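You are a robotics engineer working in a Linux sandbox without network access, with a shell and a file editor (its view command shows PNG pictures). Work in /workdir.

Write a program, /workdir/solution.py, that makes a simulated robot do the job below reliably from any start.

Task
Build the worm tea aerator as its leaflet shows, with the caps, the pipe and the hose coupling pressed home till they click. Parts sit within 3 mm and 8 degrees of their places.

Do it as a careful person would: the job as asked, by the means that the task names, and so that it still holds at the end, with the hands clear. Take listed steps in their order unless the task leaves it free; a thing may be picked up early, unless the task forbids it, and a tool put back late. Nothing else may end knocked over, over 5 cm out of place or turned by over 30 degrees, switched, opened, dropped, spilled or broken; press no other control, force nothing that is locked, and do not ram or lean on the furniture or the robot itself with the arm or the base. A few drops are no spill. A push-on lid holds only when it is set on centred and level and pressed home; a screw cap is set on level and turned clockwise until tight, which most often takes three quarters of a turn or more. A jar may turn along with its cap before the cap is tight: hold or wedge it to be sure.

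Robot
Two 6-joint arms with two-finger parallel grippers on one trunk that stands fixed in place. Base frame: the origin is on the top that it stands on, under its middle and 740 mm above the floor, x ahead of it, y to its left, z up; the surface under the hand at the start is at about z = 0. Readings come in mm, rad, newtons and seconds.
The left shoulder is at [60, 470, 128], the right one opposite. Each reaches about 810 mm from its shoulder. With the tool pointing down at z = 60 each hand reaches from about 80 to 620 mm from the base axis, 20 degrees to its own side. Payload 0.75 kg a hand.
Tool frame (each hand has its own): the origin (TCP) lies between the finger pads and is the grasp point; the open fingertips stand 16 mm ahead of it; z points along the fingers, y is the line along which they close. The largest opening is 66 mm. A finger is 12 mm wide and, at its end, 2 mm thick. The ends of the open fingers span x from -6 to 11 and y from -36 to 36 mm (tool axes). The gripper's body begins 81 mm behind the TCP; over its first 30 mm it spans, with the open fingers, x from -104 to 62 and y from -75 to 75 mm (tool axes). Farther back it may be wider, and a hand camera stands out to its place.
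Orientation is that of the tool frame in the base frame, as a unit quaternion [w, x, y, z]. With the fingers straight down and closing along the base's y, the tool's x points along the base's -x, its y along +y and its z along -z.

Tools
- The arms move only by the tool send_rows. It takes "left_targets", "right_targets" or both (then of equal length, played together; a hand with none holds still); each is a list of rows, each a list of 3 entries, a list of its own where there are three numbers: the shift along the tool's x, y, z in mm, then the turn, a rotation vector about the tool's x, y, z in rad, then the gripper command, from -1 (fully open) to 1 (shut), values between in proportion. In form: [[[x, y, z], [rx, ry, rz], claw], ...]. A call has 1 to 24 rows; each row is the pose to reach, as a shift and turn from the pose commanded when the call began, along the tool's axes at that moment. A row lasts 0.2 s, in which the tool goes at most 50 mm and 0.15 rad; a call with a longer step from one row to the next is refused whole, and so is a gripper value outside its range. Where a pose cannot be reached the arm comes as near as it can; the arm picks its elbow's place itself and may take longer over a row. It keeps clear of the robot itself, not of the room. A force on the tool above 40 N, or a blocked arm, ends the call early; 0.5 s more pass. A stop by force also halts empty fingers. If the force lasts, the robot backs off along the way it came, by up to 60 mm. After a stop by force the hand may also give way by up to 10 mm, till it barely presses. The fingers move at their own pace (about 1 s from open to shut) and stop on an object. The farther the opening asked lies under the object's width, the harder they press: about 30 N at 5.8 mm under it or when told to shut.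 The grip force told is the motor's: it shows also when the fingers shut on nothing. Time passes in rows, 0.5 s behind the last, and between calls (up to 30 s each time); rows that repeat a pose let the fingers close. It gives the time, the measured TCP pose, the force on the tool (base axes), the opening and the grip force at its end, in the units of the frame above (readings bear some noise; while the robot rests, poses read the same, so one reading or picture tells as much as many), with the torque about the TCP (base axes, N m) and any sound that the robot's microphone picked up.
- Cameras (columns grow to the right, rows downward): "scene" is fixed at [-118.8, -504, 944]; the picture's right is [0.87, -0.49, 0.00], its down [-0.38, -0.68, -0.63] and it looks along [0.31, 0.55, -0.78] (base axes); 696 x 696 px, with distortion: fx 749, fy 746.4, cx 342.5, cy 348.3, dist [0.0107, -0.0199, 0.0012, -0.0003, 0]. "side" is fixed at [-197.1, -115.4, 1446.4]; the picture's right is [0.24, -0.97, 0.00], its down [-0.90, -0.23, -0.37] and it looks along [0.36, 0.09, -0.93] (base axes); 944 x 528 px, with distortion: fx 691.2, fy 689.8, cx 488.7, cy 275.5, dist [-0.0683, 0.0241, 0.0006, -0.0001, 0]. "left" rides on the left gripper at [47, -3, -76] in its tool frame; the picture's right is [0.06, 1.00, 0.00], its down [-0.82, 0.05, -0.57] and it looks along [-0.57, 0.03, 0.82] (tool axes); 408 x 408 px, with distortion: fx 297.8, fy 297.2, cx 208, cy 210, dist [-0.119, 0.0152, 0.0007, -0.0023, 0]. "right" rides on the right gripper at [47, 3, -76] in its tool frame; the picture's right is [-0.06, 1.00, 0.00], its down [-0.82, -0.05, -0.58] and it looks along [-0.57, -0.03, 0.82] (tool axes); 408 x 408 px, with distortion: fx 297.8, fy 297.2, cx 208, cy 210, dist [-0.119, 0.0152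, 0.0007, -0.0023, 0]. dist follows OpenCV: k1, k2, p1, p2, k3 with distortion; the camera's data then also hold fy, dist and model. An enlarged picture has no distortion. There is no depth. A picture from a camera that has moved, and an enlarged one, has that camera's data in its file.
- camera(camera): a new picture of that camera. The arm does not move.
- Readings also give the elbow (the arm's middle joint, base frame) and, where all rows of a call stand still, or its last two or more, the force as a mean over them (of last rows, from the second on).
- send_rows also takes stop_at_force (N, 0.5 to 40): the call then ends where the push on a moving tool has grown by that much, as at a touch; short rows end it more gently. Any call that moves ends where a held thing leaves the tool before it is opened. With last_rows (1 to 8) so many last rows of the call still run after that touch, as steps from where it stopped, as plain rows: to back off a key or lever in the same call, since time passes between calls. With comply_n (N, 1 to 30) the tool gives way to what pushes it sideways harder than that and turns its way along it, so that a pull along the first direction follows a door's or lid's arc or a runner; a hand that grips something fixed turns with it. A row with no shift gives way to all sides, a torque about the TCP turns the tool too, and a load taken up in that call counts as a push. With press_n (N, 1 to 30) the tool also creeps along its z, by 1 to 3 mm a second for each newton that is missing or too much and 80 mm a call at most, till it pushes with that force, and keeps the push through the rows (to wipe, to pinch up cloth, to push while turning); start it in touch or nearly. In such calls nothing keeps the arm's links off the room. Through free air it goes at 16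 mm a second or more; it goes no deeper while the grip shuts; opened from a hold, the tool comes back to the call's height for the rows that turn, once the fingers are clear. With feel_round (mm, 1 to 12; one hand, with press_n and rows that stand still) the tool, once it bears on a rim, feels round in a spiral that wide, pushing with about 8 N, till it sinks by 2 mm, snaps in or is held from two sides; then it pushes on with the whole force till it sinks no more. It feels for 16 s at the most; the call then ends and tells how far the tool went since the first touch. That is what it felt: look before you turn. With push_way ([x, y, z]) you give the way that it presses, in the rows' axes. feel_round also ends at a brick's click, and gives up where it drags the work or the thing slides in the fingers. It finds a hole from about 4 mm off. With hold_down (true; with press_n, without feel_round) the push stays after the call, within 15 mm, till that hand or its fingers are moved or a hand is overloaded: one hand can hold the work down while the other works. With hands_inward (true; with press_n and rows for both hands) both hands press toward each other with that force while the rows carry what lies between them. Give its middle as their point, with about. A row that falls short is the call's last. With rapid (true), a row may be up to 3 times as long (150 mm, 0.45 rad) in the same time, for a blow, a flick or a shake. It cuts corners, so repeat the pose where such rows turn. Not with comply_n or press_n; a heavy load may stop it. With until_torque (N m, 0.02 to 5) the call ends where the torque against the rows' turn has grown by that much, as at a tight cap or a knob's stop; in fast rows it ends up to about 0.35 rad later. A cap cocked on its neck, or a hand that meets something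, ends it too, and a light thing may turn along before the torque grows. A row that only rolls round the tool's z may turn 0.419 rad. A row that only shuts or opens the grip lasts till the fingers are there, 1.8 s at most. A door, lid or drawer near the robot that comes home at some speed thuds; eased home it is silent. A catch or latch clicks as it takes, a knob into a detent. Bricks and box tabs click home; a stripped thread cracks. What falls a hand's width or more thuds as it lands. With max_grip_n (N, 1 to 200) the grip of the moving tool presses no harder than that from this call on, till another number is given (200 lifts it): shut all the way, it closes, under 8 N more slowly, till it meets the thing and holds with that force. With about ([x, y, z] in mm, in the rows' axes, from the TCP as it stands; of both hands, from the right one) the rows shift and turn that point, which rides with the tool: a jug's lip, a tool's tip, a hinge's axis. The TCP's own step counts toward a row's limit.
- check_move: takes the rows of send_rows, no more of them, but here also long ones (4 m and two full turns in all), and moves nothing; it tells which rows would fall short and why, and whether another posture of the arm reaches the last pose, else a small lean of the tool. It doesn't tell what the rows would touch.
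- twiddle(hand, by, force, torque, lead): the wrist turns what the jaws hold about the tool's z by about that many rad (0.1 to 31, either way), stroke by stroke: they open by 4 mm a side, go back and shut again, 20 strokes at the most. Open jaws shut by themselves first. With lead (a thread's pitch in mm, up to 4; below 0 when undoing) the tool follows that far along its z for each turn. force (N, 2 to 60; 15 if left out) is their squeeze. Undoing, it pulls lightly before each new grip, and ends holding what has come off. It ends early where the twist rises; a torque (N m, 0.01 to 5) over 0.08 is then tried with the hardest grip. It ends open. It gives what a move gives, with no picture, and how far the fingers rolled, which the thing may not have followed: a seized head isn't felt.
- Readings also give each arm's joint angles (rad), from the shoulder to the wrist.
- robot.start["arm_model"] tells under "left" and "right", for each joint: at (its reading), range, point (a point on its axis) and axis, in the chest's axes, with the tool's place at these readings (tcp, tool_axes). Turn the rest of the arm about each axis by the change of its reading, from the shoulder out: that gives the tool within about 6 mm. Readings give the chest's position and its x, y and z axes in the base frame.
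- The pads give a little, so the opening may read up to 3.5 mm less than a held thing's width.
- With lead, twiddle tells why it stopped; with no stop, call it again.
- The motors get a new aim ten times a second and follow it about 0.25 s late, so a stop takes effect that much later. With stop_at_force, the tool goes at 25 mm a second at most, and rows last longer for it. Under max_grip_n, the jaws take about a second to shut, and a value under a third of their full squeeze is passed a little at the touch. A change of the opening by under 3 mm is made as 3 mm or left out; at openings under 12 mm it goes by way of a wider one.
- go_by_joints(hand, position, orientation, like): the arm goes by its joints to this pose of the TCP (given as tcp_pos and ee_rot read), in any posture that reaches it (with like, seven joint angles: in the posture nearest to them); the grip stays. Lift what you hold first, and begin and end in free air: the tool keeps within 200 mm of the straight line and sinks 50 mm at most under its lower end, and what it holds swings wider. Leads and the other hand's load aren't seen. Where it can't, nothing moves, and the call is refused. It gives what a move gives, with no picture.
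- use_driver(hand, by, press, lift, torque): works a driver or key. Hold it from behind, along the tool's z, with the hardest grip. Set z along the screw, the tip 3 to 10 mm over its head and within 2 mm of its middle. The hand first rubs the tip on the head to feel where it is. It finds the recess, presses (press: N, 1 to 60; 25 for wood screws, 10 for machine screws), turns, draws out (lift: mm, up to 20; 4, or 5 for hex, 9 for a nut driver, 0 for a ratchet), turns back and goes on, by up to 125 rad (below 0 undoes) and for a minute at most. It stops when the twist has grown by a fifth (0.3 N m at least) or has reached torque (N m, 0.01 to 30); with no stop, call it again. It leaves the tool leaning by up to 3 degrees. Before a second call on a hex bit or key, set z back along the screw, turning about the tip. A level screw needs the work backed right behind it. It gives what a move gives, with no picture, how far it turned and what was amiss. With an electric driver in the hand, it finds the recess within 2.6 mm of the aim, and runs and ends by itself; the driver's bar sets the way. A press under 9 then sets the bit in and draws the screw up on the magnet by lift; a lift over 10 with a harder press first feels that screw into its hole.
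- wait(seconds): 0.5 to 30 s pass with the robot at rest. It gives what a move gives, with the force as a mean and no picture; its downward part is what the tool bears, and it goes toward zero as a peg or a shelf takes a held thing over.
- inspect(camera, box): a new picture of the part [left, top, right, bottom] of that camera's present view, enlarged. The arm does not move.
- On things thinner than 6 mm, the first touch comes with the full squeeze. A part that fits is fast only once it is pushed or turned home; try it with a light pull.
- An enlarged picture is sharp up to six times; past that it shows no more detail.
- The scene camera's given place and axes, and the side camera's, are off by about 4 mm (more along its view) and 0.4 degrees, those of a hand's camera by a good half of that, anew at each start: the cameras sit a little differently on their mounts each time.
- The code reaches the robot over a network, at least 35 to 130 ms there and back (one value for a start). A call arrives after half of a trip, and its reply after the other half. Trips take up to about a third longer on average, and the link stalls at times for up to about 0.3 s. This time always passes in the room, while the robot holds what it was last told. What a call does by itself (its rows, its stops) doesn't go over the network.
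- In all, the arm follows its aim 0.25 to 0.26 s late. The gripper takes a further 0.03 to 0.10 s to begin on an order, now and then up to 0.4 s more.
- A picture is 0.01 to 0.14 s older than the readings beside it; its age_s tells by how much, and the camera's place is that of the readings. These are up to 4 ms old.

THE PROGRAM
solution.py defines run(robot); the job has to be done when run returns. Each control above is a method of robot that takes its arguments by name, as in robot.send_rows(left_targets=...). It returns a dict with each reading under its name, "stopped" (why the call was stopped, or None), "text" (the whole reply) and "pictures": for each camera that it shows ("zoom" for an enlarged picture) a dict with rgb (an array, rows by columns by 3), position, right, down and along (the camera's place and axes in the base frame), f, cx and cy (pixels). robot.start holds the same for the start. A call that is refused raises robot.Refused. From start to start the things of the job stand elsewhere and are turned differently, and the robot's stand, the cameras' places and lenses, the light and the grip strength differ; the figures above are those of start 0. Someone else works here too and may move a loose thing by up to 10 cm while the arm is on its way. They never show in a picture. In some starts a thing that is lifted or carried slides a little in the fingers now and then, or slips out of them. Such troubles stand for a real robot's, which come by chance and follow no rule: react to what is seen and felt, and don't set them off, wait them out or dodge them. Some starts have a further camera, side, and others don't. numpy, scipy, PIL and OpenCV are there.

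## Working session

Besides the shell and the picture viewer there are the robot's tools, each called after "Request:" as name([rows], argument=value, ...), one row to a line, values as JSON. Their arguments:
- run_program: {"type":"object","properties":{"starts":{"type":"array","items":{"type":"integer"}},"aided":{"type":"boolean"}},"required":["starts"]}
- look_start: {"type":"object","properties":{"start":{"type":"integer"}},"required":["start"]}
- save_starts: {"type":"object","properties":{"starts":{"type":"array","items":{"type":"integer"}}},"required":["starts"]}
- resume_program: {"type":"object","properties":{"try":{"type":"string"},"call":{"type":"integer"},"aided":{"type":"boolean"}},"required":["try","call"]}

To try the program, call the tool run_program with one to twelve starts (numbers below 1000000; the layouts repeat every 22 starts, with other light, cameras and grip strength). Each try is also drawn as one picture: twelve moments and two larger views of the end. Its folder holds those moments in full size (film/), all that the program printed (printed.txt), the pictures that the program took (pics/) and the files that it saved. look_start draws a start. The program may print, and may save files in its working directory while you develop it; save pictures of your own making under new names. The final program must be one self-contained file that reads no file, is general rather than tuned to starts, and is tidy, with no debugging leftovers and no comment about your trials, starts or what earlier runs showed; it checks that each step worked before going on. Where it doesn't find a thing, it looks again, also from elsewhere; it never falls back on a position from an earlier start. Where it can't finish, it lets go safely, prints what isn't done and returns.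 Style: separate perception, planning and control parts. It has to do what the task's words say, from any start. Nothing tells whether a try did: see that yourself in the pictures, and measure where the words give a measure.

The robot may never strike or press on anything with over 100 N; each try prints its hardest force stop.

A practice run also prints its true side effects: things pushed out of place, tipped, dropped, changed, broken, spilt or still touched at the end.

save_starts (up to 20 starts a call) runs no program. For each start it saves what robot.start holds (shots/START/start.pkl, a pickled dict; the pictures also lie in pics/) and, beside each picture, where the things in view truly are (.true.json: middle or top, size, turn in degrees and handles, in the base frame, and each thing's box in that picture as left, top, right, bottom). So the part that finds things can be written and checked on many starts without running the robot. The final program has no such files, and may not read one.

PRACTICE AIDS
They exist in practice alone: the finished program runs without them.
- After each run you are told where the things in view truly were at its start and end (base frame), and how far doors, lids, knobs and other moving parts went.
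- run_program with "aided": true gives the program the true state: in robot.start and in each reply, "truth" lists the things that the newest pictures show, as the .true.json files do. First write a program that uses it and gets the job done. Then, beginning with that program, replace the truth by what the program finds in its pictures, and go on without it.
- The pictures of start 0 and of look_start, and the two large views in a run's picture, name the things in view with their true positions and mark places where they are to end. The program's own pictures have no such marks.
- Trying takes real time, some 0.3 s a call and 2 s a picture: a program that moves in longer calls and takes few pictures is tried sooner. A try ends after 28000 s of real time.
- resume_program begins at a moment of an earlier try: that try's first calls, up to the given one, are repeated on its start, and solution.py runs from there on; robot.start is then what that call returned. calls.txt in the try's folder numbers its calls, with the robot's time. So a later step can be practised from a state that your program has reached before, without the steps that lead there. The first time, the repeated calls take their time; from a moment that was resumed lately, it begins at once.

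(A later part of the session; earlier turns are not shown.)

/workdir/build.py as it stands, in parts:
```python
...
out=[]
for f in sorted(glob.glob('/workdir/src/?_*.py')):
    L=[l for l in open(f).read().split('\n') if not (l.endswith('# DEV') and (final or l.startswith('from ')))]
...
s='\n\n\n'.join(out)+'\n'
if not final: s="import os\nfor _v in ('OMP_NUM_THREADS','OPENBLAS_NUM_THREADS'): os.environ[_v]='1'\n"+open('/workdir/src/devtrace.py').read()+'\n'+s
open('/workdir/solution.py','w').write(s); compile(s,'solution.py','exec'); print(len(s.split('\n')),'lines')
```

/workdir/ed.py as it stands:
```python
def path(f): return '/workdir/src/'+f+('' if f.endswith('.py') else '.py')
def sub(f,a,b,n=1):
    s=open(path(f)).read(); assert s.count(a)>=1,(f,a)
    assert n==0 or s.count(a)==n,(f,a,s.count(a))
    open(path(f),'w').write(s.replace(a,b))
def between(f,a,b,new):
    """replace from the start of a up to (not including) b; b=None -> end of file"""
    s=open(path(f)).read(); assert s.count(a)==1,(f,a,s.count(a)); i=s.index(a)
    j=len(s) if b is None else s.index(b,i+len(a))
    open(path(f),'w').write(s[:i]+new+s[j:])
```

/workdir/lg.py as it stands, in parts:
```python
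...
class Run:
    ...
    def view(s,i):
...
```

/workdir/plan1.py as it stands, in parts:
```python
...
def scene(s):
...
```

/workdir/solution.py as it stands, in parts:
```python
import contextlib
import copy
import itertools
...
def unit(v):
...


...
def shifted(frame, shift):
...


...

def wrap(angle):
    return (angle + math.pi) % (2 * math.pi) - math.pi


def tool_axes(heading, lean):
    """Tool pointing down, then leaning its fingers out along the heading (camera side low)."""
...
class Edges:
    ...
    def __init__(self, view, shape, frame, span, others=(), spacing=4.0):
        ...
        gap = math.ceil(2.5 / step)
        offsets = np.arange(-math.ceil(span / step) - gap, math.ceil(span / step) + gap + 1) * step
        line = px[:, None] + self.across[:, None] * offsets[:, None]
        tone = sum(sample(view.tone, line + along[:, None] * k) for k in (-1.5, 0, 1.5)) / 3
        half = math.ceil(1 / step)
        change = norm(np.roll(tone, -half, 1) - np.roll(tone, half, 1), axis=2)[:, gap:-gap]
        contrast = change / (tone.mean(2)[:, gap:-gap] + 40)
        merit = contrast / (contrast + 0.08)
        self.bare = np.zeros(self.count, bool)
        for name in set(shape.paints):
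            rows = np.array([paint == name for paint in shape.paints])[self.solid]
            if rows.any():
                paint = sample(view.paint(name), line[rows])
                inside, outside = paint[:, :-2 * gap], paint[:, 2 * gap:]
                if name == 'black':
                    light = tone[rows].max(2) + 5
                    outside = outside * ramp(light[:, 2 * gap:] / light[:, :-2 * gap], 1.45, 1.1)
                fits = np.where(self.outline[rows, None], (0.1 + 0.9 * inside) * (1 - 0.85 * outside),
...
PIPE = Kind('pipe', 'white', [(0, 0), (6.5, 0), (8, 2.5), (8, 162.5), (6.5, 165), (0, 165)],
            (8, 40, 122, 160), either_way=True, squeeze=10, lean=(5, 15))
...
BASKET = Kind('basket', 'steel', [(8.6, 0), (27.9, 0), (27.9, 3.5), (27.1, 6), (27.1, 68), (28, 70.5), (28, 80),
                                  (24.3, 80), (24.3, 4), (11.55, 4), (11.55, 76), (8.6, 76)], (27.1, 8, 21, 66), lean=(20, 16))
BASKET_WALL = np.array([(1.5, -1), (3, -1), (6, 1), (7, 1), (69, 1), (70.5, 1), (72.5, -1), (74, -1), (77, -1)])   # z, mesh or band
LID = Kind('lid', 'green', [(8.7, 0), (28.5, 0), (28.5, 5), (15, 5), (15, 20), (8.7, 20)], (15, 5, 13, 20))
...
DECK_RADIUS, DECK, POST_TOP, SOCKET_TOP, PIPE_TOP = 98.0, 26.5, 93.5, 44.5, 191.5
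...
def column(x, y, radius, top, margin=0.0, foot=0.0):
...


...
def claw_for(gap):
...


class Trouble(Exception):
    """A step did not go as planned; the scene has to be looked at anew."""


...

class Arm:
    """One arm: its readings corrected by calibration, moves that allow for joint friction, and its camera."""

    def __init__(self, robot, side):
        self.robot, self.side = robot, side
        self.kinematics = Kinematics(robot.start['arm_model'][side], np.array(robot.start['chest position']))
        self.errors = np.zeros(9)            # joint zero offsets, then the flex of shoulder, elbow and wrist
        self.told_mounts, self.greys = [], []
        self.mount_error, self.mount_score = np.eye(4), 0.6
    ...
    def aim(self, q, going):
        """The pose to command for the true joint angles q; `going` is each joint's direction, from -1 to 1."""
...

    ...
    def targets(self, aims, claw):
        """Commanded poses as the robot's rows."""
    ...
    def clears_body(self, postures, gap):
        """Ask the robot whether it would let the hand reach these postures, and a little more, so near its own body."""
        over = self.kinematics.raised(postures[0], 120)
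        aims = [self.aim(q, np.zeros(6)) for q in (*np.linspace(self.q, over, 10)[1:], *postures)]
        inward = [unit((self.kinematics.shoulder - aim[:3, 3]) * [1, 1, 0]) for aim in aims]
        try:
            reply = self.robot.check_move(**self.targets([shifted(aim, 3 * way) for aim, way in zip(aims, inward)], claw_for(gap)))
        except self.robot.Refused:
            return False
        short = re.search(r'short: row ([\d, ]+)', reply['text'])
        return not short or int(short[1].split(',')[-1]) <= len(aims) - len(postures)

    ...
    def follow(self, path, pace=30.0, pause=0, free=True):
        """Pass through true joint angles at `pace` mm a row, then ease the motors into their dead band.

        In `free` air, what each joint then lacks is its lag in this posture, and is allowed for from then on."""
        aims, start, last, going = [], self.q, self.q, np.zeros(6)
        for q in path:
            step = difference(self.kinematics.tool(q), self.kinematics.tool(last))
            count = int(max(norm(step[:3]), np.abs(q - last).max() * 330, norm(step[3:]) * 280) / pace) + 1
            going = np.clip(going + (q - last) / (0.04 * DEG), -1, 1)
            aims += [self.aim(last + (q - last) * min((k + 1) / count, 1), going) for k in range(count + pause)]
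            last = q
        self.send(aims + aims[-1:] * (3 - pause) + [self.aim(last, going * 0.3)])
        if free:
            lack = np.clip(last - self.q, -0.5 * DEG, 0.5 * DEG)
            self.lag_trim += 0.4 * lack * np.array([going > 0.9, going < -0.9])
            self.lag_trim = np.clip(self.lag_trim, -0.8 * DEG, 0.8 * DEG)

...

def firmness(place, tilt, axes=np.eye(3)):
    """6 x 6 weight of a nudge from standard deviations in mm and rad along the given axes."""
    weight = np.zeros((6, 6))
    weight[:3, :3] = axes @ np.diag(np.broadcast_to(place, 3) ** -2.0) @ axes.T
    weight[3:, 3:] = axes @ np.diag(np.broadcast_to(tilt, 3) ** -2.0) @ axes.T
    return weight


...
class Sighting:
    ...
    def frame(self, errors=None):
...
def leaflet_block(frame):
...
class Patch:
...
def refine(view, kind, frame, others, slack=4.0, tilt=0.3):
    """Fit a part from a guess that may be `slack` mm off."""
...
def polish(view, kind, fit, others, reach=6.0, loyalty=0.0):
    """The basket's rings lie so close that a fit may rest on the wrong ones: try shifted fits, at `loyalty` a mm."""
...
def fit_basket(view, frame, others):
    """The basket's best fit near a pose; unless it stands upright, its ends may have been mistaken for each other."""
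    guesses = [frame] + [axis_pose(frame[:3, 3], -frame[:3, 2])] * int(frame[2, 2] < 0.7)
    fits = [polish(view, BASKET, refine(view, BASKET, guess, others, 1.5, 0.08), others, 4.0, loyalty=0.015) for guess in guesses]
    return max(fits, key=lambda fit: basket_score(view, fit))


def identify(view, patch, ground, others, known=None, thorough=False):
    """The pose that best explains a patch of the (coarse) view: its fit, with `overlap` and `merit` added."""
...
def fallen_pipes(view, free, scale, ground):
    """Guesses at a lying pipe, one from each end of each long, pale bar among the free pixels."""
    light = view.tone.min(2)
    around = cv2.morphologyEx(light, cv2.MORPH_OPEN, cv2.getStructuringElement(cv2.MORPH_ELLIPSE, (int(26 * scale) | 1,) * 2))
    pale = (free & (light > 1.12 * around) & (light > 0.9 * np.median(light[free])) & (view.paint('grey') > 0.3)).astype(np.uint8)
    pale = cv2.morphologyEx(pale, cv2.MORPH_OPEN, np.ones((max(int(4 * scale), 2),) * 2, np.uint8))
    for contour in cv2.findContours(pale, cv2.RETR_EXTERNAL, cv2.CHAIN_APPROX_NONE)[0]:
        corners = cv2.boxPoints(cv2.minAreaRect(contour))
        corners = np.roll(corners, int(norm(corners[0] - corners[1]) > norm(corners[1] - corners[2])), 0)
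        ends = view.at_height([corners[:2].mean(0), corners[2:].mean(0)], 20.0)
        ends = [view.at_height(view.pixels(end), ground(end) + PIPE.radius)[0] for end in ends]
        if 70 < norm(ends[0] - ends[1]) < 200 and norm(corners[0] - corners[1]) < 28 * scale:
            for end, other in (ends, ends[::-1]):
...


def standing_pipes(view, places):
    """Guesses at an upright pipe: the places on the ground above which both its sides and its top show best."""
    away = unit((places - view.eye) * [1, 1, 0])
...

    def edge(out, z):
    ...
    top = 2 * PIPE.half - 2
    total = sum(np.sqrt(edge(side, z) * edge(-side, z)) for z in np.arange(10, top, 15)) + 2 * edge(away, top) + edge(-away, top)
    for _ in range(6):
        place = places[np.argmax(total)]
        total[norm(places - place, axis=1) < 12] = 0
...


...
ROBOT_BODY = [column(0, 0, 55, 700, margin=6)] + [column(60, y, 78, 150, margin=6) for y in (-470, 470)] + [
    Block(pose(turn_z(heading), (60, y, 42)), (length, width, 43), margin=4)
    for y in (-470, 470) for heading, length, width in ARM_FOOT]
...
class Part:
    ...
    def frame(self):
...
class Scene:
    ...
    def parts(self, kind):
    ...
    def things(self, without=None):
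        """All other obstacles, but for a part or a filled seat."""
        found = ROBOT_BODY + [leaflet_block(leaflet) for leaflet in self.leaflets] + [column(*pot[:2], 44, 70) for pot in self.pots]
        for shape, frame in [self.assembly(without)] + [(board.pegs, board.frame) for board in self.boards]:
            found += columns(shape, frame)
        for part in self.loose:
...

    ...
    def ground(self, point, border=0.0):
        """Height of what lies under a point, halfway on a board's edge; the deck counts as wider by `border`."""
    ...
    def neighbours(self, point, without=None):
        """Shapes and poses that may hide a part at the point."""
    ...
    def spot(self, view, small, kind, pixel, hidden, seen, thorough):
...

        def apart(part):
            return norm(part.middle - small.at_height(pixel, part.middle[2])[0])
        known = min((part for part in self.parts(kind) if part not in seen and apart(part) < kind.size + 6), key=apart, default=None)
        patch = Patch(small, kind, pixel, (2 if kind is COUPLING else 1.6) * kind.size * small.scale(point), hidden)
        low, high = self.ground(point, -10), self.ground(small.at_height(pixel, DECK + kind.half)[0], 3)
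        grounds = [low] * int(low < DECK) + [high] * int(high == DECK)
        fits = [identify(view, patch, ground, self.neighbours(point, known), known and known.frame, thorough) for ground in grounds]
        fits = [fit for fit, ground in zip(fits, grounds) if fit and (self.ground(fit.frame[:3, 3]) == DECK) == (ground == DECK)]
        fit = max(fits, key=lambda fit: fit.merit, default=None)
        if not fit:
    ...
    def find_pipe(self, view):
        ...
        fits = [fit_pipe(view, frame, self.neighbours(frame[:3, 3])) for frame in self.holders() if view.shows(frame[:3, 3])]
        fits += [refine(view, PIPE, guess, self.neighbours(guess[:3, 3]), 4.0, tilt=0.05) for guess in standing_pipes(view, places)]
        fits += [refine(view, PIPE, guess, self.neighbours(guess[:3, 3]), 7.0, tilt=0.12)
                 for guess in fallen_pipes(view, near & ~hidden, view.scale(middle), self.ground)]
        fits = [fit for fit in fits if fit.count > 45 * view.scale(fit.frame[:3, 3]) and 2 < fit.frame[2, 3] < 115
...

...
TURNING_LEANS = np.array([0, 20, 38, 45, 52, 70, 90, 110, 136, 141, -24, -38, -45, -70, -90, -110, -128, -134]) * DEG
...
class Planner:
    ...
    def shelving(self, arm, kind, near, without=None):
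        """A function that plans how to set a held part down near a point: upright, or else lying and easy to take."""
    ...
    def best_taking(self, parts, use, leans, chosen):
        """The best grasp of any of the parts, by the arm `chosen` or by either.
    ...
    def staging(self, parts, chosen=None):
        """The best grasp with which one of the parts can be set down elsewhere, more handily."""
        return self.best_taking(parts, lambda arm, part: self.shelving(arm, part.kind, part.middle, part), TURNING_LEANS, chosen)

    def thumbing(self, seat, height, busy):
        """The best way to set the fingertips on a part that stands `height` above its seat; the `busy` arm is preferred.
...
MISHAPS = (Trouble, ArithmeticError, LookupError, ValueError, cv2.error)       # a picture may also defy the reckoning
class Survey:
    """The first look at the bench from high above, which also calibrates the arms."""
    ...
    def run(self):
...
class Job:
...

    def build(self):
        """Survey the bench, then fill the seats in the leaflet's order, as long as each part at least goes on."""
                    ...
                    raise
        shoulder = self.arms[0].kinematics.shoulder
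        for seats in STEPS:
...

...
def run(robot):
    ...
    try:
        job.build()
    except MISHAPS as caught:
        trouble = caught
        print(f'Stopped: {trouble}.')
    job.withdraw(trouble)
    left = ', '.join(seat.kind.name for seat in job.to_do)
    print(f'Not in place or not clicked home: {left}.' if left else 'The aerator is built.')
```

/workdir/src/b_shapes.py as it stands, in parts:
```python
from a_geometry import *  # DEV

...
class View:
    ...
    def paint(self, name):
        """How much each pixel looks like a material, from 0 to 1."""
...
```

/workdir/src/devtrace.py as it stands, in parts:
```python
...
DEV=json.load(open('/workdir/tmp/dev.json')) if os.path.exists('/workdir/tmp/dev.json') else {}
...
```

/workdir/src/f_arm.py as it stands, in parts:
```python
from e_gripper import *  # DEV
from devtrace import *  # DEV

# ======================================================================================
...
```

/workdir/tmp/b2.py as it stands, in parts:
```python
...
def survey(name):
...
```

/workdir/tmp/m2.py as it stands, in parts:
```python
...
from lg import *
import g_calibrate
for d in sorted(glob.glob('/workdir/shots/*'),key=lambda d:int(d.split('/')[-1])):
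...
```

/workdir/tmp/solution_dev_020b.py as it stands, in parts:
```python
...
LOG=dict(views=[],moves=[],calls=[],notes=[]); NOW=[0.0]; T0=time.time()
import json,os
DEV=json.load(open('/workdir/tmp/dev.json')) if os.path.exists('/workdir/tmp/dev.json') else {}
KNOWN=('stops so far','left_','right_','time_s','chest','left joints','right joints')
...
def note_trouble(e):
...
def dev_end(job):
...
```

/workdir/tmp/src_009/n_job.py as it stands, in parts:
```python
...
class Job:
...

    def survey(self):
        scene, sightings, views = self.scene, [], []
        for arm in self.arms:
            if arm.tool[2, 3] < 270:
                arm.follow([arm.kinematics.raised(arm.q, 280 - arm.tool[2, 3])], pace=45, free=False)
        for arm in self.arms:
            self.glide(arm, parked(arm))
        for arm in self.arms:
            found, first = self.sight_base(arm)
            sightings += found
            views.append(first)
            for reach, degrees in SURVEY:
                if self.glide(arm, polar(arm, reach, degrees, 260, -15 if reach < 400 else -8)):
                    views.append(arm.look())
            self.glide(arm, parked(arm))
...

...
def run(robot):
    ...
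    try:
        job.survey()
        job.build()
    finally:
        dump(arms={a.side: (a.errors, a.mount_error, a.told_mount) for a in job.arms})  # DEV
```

```bash
cd /workdir && cat > tmp/e30.py <<'EOF'
from ed import *
sub('a_geometry','import contextlib\n','''"""Builds the worm tea aerator: gaskets, stones and caps on the four posts, then pipe, collar, basket, lid and coupling.

Perception   fits the parts' outlines to the hand cameras' pictures, and calibrates the arms by the same fits.
Planning     chooses arm, grasp and way for each part, clear of all that perception knows of.
Control      moves the soft arms, threads each part on by sight and presses it until it clicks.
The job      surveys the bench, fills the seats in the leaflet's order, checks each one and recovers from troubles.
"""
import contextlib
''')
sub('a_geometry','''def wrap(angle):
    return (angle + math.pi) % (2 * math.pi) - math.pi


''','')
sub('c_fit','        self.bare = np.zeros(self.count, bool)\n','')
sub('d_parts',"BASKET_WALL = np.array([(1.5, -1), (3, -1), (6, 1), (7, 1), (69, 1), (70.5, 1), (72.5, -1), (74, -1), (77, -1)])   # z, mesh or band",
 "# Heights on the basket's wall, and whether it is mesh (1) or a plain band (-1) there.\nBASKET_WALL = np.array([(1.5, -1), (3, -1), (6, 1), (7, 1), (69, 1), (70.5, 1), (72.5, -1), (74, -1), (77, -1)])")
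sub('f_arm','''        inward = [unit((self.kinematics.shoulder - aim[:3, 3]) * [1, 1, 0]) for aim in aims]
        try:
            reply = self.robot.check_move(**self.targets([shifted(aim, 3 * way) for aim, way in zip(aims, inward)], claw_for(gap)))
''','''        aims = [shifted(aim, 3 * unit((self.kinematics.shoulder - aim[:3, 3]) * [1, 1, 0])) for aim in aims]
        try:
            reply = self.robot.check_move(**self.targets(aims, claw_for(gap)))
''')
sub('f_arm','        aims, start, last, going = [], self.q, self.q, np.zeros(6)\n','        aims, last, going = [], self.q, np.zeros(6)\n        start = last  # DEV\n')
sub('j_spot','''    fits = [polish(view, BASKET, refine(view, BASKET, guess, others, 1.5, 0.08), others, 4.0, loyalty=0.015) for guess in guesses]
''','''    fits = [refine(view, BASKET, guess, others, 1.5, 0.08) for guess in guesses]
    fits = [polish(view, BASKET, fit, others, 4.0, loyalty=0.015) for fit in fits]
''')
sub('j_spot','''    pale = (free & (light > 1.12 * around) & (light > 0.9 * np.median(light[free])) & (view.paint('grey') > 0.3)).astype(np.uint8)
    pale = cv2.morphologyEx(pale, cv2''','''    pale = free & (light > 1.12 * around) & (light > 0.9 * np.median(light[free])) & (view.paint('grey') > 0.3)
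    pale = cv2.morphologyEx(pale.astype(np.uint8), cv2''')
sub('j_spot','''    total = sum(np.sqrt(edge(side, z) * edge(-side, z)) for z in np.arange(10, top, 15)) + 2 * edge(away, top) + edge(-away, top)
''','''    total = sum(np.sqrt(edge(side, z) * edge(-side, z)) for z in np.arange(10, top, 15))
    total += 2 * edge(away, top) + edge(-away, top)
''')
sub('k_scene','''        found = ROBOT_BODY + [leaflet_block(leaflet) for leaflet in self.leaflets] + [column(*pot[:2], 44, 70) for pot in self.pots]
''','''        found = ROBOT_BODY + [leaflet_block(leaflet) for leaflet in self.leaflets]
        found += [column(*pot[:2], 44, 70) for pot in self.pots]
''')
sub('k_scene','''        known = min((part for part in self.parts(kind) if part not in seen and apart(part) < kind.size + 6), key=apart, default=None)
''','''        close = [part for part in self.parts(kind) if part not in seen and apart(part) < kind.size + 6]
        known = min(close, key=apart, default=None)
''')
sub('k_scene','''        fits = [identify(view, patch, ground, self.neighbours(point, known), known and known.frame, thorough) for ground in grounds]
        fits = [fit for fit, ground in zip(fits, grounds) if fit and (self.ground(fit.frame[:3, 3]) == DECK) == (ground == DECK)]
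''','''        others = self.neighbours(point, known)
        fits = [(identify(view, patch, ground, others, known and known.frame, thorough), ground) for ground in grounds]
        fits = [fit for fit, ground in fits if fit and (self.ground(fit.frame[:3, 3]) == DECK) == (ground == DECK)]
''')
sub('k_scene','''        fits += [refine(view, PIPE, guess, self.neighbours(guess[:3, 3]), 4.0, tilt=0.05) for guess in standing_pipes(view, places)]
''','''        fits += [refine(view, PIPE, guess, self.neighbours(guess[:3, 3]), 4.0, tilt=0.05)
                 for guess in standing_pipes(view, places)]
''')
sub('l_grasp','''        return self.best_taking(parts, lambda arm, part: self.shelving(arm, part.kind, part.middle, part), TURNING_LEANS, chosen)
''','''        return self.best_taking(parts, lambda arm, part: self.shelving(arm, part.kind, part.middle, part),
                                TURNING_LEANS, chosen)
''')
between('n_job','''    def build(self):''','''        shoulder = self.arms''','''    def survey(self):
        """Survey the bench, anew if the views do not make sense."""
        for tries_left in (2, 1, 0):
            try:
                return Survey(self.arms, self.scene).run()
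            except MISHAPS:
                note_trouble(sys.exc_info()[1])  # DEV
                self.scene.base = None
                if not tries_left:
                    raise

    def build(self):
        """Fill the seats in the leaflet's order, as long as each part at least goes on."""
''')
sub('n_job','''        job.build()
    except MISHAPS as caught:
        trouble = caught
        print(f'Stopped: {trouble}.')
    except Exception:  # DEV
        dev_end(job); raise  # DEV
''','''        job.survey()
        job.build()
    except Exception as caught:         # whatever it is, the hand has to let go and get clear
        note_trouble(caught)  # DEV
        trouble = caught
        print(f'Stopped: {trouble}.')
''')
sub('devtrace','import json,os\n','import json,os,sys\n')
EOF
PYTHONPATH=. python3 tmp/e30.py && python3 build.py final && python3 tmp/lint.py; grep -n "^# [A-Z].*" solution.py | head -40; cat src/b_shapes.py | sed -n 1,92p
```

```text
2821 lines
dup top GASKET 620
unused top run 2810
unused method View rubber
unused method View mesh
unused local edges spacing 692
unused local edges eye 692
long []
>120: 38
[(1625, 'def footprint(view, shape, frame):'), (1750, '            hidden |= footprint(view, shape, frame)'), (1764, '                        hidden |= footprint(view, kind.shape, part.last_seen)'), (1769, '                    hidden |= footprint(view, kind.shape, part.frame)'), (2292, '        view.covered = np.maximum(view.covered, footprint(view, self.kind.shape, view.tool @ self.frame))'), (2817, "        print(f'Stopped: {trouble}.')"), (2820, "    print(f'Not in place or not clicked home: {left}.' if left else 'The aerator is built.')")]
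19:# Geometry: millimetres and radians; a pose is a 4 x 4 matrix
195:# Materials by log(red / green), log(blue / green) and brightness.
581:# The kit: each part's frame has its origin in the middle and z up as it is built in
629:# Heights on the basket's wall, and whether it is mesh (1) or a plain band (-1) there.
776:# Control: one arm
1166:# Planning: ways through free air
1170:# Balls along the upper arm and the forearm: their shares of shoulder, elbow and wrist, and their radii.
1241:# Perception: what stands on the bench besides the parts
1410:# Perception: finding a part in a picture
1613:# Perception: all that is known of the bench
1918:# Planning: how to hold a part, take it and put it on
1928:# Ways to vary a grip: its extra cost, how deep and how high it takes the part, and the room that the open fingers leave.
2247:# Control: taking parts and putting them on, guided by the hand's camera
2539:# The job
from a_geometry import *  # DEV


def ramp(value, zero, one):
    return np.minimum(np.maximum((value - zero) / (one - zero), 0), 1)


# Materials by log(red / green), log(blue / green) and brightness.
PAINTS = {
    'blue': lambda a, b, v: ramp(b - a, 0.2, 0.42) * ramp(a, 0, -0.15),
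    'green': lambda a, b, v: ramp(a, -0.1, -0.25) * ramp(b, -0.05, -0.17),
    'orange': lambda a, b, v: ramp(a + 0.08 * b, 0.27, 0.37) * ramp(b + 0.55 * a, 0.05, -0.05),
    'red': lambda a, b, v: ramp(a, 0.3, 0.5) * ramp(b + 0.6 * a, -0.08, 0.08),
    'brass': lambda a, b, v: ramp(b + 1.2 * a, -0.15, -0.35) * ramp(a, 0.02, 0.1) * ramp(a + 0.1 * b, 0.6, 0.45),
    'black': lambda a, b, v: ramp(v, 105, 75) * ramp(np.hypot(a - 0.08, b + 0.05), 0.45, 0.25),
    'grey': lambda a, b, v: ramp(np.hypot(a, b), 0.3, 0.15) * ramp(v, 30, 50),
    'white': lambda a, b, v: ramp(np.hypot(a, b), 0.6, 0.4),
    'steel': lambda a, b, v: ramp(np.hypot(a - 0.12, (b + 0.2) * 0.6), 0.42, 0.3),
    'wood': lambda a, b, v: ramp(np.hypot(a - 0.23, (b + 0.38) * 0.6), 0.2, 0.12) * ramp(v, 45, 70),
}


def usual_grey(rgb):
    """The colour that most greyish pixels have: the bench top's, as this camera renders it."""
    pixels = rgb[::4, ::4].reshape(-1, 3).astype(float)
    grey = pixels[(np.ptp(np.log(pixels + 4), axis=1) < 0.3) & (pixels.max(1) > 70)]
    return np.median(grey, axis=0) if len(grey) > 50 else np.array([138.0, 132.0, 121.0])


class View:
    """One picture, balanced on the bench's grey, with its lens; `frame` is the camera's pose (right, down, along)."""

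    def __init__(self, picture, bench_colour=None):
        self.rgb = np.asarray(picture['rgb'])
        self.height, self.width = self.rgb.shape[:2]
        self.focal = np.array([picture['f'], picture.get('fy') or picture['f']], float)
        self.centre = np.array([picture['cx'], picture['cy']], float)
        dist = picture.get('dist')
        self.dist = np.zeros(5) if dist is None else np.array(dist, float)
        u, _, vt = np.linalg.svd(np.c_[picture['right'], picture['down'], picture['along']])
        self.told = pose(u @ vt, picture['position'])
        self.frame = self.told
        self.bench_colour = usual_grey(self.rgb) if bench_colour is None else bench_colour
        self.covered = np.zeros((self.height, self.width), np.float32)
        self.develop()

    def develop(self):
        self.tone = cv2.GaussianBlur((self.rgb * (135 / self.bench_colour)).astype(np.float32), (0, 0), 0.8)
        self.paints, self.smoothings = {}, {}

    @property
    def eye(self):
        return self.frame[:3, 3]

    def reduced(self, factor):
        """The same view with fewer pixels."""
        if factor > 0.8:
            return self
        small = copy.copy(self)
        small.width, small.height = int(self.width * factor), int(self.height * factor)
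        small.rgb, small.covered = (cv2.resize(image, (small.width, small.height), interpolation=cv2.INTER_AREA)
                                    for image in (self.rgb, self.covered))
        factor = np.array([small.width / self.width, small.height / self.height])
        small.focal, small.centre = self.focal * factor, (self.centre + 0.5) * factor - 0.5
        small.develop()
        return small

    def smoothed(self, grain):
        """The same view without patterns finer than `grain` pixels."""
        size = int(grain / 2) * 2 + 1
        if size not in self.smoothings:
            smooth = self.smoothings[size] = copy.copy(self)
            smooth.rgb = cv2.medianBlur(np.ascontiguousarray(self.rgb), size) if size > 1 else self.rgb
            smooth.develop()
        self.smoothings[size].frame, self.smoothings[size].covered = self.frame, self.covered
        return self.smoothings[size]

    def local(self, points):
        return (np.asarray(points, float) - self.eye) @ self.frame[:3, :3]

    def pixels(self, points):
        local = self.local(points)
        flat = np.clip(local[..., :2] / np.maximum(local[..., 2:], 1.0), -1.2, 1.2)
        x, y = flat[..., 0], flat[..., 1]
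        k1, k2, p1, p2, k3 = self.dist
        r2 = x * x + y * y
        gain = 1 + r2 * (k1 + r2 * (k2 + r2 * k3))
        bent = np.stack([x * gain + 2 * p1 * x * y + p2 * (r2 + 2 * x * x),
                         y * gain + p1 * (r2 + 2 * y * y) + 2 * p2 * x * y], -1)
        return bent * self.focal + self.centre

    def rays(self, pixels):
```

```bash
cd /workdir && cat src/e_gripper.py; sed -n 1,24p src/c_fit.py; sed -n 1,22p src/j_spot.py
```

```text
from d_parts import *  # DEV

WIDE_OPEN = 66.0


class FingerEdges:
    """The fingers' outline as their camera sees it, in the tool frame; fits like a Shape."""
    paints = ['black']
    lines = (((6, 0, 15.5), (-1.7, 0, 15.6), (0, -1, 0), 6),
             ((-2.5, 0.2, 13.5), (-20, 5.1, -35), (0, -1, 0), 40),
             ((8.4, 3.0, 14), (15.25, 17.5, -20), (0.8, 0.4, 0.4), 25))

    def __init__(self, gap):
        found = []
        for start, end, normal, count in self.lines:
            points = np.linspace(start, end, count + 2)[1:-1] + EY * gap / 2
            half = np.c_[points, np.tile(np.r_[unit(np.subtract(end, start)), normal], (count, 1))]
            found += [half, half * np.tile([1, -1, 1], 3)]
        self.found = np.concatenate(found)

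    def edges(self, eye, spacing):
        count = len(self.found)
        return self.found[:, :3], self.found[:, 3:6], self.found[:, 6:], np.ones(count, bool), np.zeros(count, int)


def cover_fingers(view, tool, gap):
    """Mark the pixels that the camera's own fingers hide."""
    blade = [(6, 0, 15.7), (-1.7, 0, 15.7), (8, 2.2, 16), (-1.7, 2.2, 16), (-26, 6.8, -52), (21, 29, -45), (25, 3, -47)]
    knuckle = [(x, t, z) for x, z in ((10, -47), (26, -46), (32, -54), (32, -64), (0, -70)) for t in (2.5, 30)]
    mask = np.zeros((view.height, view.width), np.uint8)
    for piece, side in itertools.product((blade, knuckle), (1, -1)):
        corners = carry(tool, (np.array(piece) + EY * gap / 2) * [1, side, 1])
        local = view.local(corners)
        hull = corners[cv2.convexHull((local[:, :2] / local[:, 2:]).astype(np.float32), returnPoints=False)[:, 0]]
        border = np.concatenate([np.linspace(a, b, 12) for a, b in zip(hull, np.roll(hull, -1, 0))])
        cv2.fillPoly(mask, [view.pixels(border).round().astype(np.int32)], 1)
    margin = 2 * int(1.5 + 0.35 * view.scale(tool[:3, 3])) + 1
    view.covered = cv2.dilate(mask, np.ones((margin, margin), np.uint8)).astype(np.float32)


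def finger_balls():
    """Balls (x, y, z, radius) that fill one finger, y counted from its inner face."""
    balls = []
    for z in (15, 12.5, 9.5, 6, 2, -3, -9, -16, -24, -33, -43, -55, -68):
        back = 16 - z
        radius = min(1.1 + 0.17 * back, 13)
        low, high = max(-2.7 - 0.36 * back, -27) + radius, min(6.8 + 0.33 * back, 32) - radius
        balls += [(x, radius + 0.05 * back, z, radius) for x in np.linspace(low, high, 4)]
    return np.array(balls)


FINGER_BALLS = finger_balls()
BODY_BALLS = np.array(
    [(x, y, -95, 15) for x in (-12, 12) for y in np.linspace(-62, 62, 8)]                   # rail
    + [(53, 0, -84, 13), (35, 0, -92, 10)]                                                  # camera in use
    + [(x, y, z, 15) for x, z in ((-92, -107), (-72, -115), (-94, -118), (-50, -122)) for y in (-10, 10)]
    + [(0, 0, z, 37) for z in (-130, -160, -195)], float)


def hand_balls(gap):
    finger = FINGER_BALLS + [0, gap / 2, 0, 0]
    return np.r_[finger, finger * [1, -1, 1, 1], BODY_BALLS]


class Block:
    """An obstacle: a box, or with two half sizes a cylinder along the frame's z; `margin` is kept from it."""

    def __init__(self, frame, half, margin=0.0):
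        self.back, self.half, self.margin = inverse(frame), np.array(half, float), margin
        self.middle, self.size = frame[:3, 3], norm(half) + margin

    def distance(self, points):
        local = np.abs(carry(self.back, points))
        if len(self.half) == 2:
            local = np.stack([np.hypot(local[..., 0], local[..., 1]), local[..., 2]], -1)
        beyond = local - self.half
        return norm(np.maximum(beyond, 0), axis=-1) + np.minimum(beyond.max(-1), 0) - self.margin


def column(x, y, radius, top, margin=0.0, foot=0.0):
    return Block(pose(None, (x, y, (foot + top) / 2)), (radius, (top - foot) / 2), margin)


def clearance(points, radii, blocks, enough=25.0):
    """Least room around each set of balls (the last axis but one), counted up to `enough`."""
    radii = np.broadcast_to(radii, points.shape[:-1])
    least = np.full(radii.shape, enough)
    low, high = points.reshape(-1, 3).min(0), points.reshape(-1, 3).max(0)
    middles, sizes = np.array([block.middle for block in blocks]), np.array([block.size for block in blocks])
    within = norm(np.clip(middles, low, high) - middles, axis=1) < sizes + radii.max() + enough
    for block in itertools.compress(blocks, within):
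        near = ((points - block.middle) ** 2).sum(-1) < (block.size + radii + enough) ** 2
        if near.any():
            least[near] = np.minimum(least[near], block.distance(points[near]) - radii[near])
    return least.min(-1)


def placed(frames, balls):
    """Centres of the balls for each of several frames."""
    frames = np.asarray(frames)
    return balls[:, :3] @ frames[:, :3, :3].transpose(0, 2, 1) + frames[:, None, :3, 3]
from b_shapes import *  # DEV

NEUTRAL = {'grey', 'white', 'steel'}
MESH_PITCH = 3.6
OUTLINE_BLUR = 0.15                 # pixels by which the lighter background eats into an outline


def without_mesh(view, shape, frame):
    """The view as it suits a fit: the holes of a wire mesh are filled in."""
    return view.smoothed(MESH_PITCH * view.scale(frame[:3, 3])) if shape.paints == ['steel'] else view


class Edges:
    """A shape's edges in a view, each matched to the best colour step across it within `span` pixels."""

    def __init__(self, view, shape, frame, span, others=(), spacing=4.0):
        eye = carry(inverse(frame), view.eye)
        points, tangents, normals, outline, solid = shape.edges(eye, spacing / view.scale(frame[:3, 3]))
        world = carry(frame, points)
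        px = view.pixels(world)
        keep = view.shows(world, 3)
        if len(shape.paints) > 1:
            keep &= np.array(shape.paints)[solid] != 'steel'
        if keep.any():
from i_furniture import *  # DEV

# ======================================================================================
# Perception: finding a part in a picture
# ======================================================================================


def resting_axes(kind):
    """Ways in which a part may have come to rest: upright, propped up, lying and upside down."""
    propped = [unit(UP + 0.4 * level(k * math.pi / 3)) for k in range(6)]
    lying = [level(k * math.pi / 8) for k in range(8)]
    axes = [UP] + propped + lying
    return axes if kind.either_way else axes + [-axis for axis in axes]


def colour_layer(view, kind):
    if kind is COUPLING:
        return cv2.morphologyEx(view.paint('brass'), cv2.MORPH_CLOSE, np.ones((9, 9), np.uint8))
    if kind is GASKET:
        return view.paint('rubber')
    return view.paint('mesh' if kind is BASKET else kind.paint)
```

```bash
cd /workdir && cat > tmp/e31.py <<'EOF'
from ed import *
R='# '+'='*86+'\n'
def head(t): return R+'# '+t+'\n'+R
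s=open(path('f_arm')).read()
i,j=s.index('class Trouble('),s.index('class Arm:')
open(path('o_trouble'),'w').write(head('What may go wrong')+'\n\n'+s[i:j].rstrip('\n')+'\n')
open(path('f_arm'),'w').write((s[:i]+s[j:]).replace('from e_gripper import *  # DEV\n','from e_gripper import *  # DEV\nfrom o_trouble import *  # DEV\n'))
sub('b_shapes','# DEV\n\n\ndef ramp','# DEV\n\n'+head('Perception: pictures, and shapes as they show in them')+'\n\ndef ramp')
sub('c_fit','# DEV\n\nNEUTRAL','# DEV\n\n'+head('Perception: fitting a shape to the edges in a picture')+'\nNEUTRAL')
sub('d_parts',"# The kit: each","# Model of the kit: each")
sub('e_gripper','# DEV\n\nWIDE_OPEN','# DEV\n\n'+head('Model of the gripper and of obstacles')+'\nWIDE_OPEN')
sub('g_calibrate','# DEV\n\n\ndef firmness','# DEV\n\n'+head("Perception: the base, and the errors of the cameras' mounts and of the arms' readings")+'\n\ndef firmness')
sub('h_route',R+'\n\n# Balls along',R+'\n# Balls along')
b=open('build.py').read()
b=b.replace("for f in sorted(glob.glob('/workdir/src/?_*.py')):","for f in [glob.glob('/workdir/src/%s_*.py'%c)[0] for c in 'aobcdegijkhlfmn']:")
open('build.py','w').write(b)
EOF
PYTHONPATH=. python3 tmp/e31.py && python3 build.py final && python3 tmp/lint.py | head -8; grep -n -A1 "^# =====" solution.py | grep -v "=====" | grep "# " ; python3 -c "
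import solution; print('import ok')"; grep -n "#" solution.py | grep -v "=====" | cut -c1-170 | sed -n 14,80p
```

```text
2843 lines
dup top GASKET 666
unused top run 2832
unused method View rubber
unused method View mesh
unused local edges spacing 742
unused local edges eye 742
long []
>120: 38
19-# Geometry: millimetres and radians; a pose is a 4 x 4 matrix
192-# What may go wrong
229-# Perception: pictures, and shapes as they show in them
456-# Perception: fitting a shape to the edges in a picture
627-# Model of the kit: each part's frame has its origin in the middle and z up as it is built in
721-# Model of the gripper and of obstacles
826-# Perception: the base, and the errors of the cameras' mounts and of the arms' readings
927-# Perception: what stands on the bench besides the parts
1096-# Perception: finding a part in a picture
1299-# Perception: all that is known of the bench
1604-# Planning: ways through free air
1678-# Planning: how to hold a part, take it and put it on
2007-# Control: one arm
2269-# Control: taking parts and putting them on, guided by the hand's camera
2561-# The job
import ok
826:# Perception: the base, and the errors of the cameras' mounts and of the arms' readings
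927:# Perception: what stands on the bench besides the parts
1096:# Perception: finding a part in a picture
1299:# Perception: all that is known of the bench
1302:SEARCH_ORDER = (BASKET, STONE, COUPLING, COLLAR, LID, CAP, GASKET)      # tall parts hide low ones
1305:ARM_FOOT = ((0, 106, 55), (0.9, 109, 45), (-0.9, 109, 45), (math.pi / 2, 100, 40))      # an octagon, as four boxes
1351:        self.base_checks = 0            # wide looks in a row that have found it in its place after a doubt
1604:# Planning: ways through free air
1607:# Balls along the upper arm and the forearm: their shares of shoulder, elbow and wrist, and their radii.
1678:# Planning: how to hold a part, take it and put it on
1688:# Ways to vary a grip: its extra cost, how deep and how high it takes the part, and the room that the open fingers leave.
2007:# Control: one arm
2010:WRIST_FLEX = 0.5 * DEG                                          # for each N m
2011:STIFFNESS = np.array([60.0, 240.0, 310.0, 15.0, 100.0, 15.0])    # of the joints' servos, N m a radian
2024:        self.errors = np.zeros(9)            # joint zero offsets, then the flex of shoulder, elbow and wrist
2035:    # ---- state
2080:    # ---- camera
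2132:    # ---- motion
2269:# Control: taking parts and putting them on, guided by the hand's camera
2274:PROBES = (0, 0, 1.5, -1.5, 3, -3)         # mm along the line of sight, where the camera judges least well
2324:        self.threaded = None            # the seat whose post or socket the held part is on
2561:# The job
2564:BASE_LOOKOUTS = ((430, -60), (400, -78), (470, -45), (320, -62))                               # reach, degrees outward
2567:              (330, 0, 20, 0.15))                                                   # distance, swerve, lean, off axis
2569:PATIENCE = 20                   # troubles at one seat; a vain search of the whole bench counts as seven
2570:MISHAPS = (Trouble, ArithmeticError, LookupError, ValueError, cv2.error)       # a picture may also defy the reckoning
2666:    # ---- looking for things
2715:    # ---- building
2752:            self.hands.set_down()                       # it blocks the view
2756:            self.scene.set_built(seat)                  # it may have fallen into place
2837:    except Exception as caught:         # whatever it is, the hand has to let go and get clear
```

```bash
cd /workdir && echo '{}' > tmp/dev.json && python3 build.py
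```

```text
2956 lines
```

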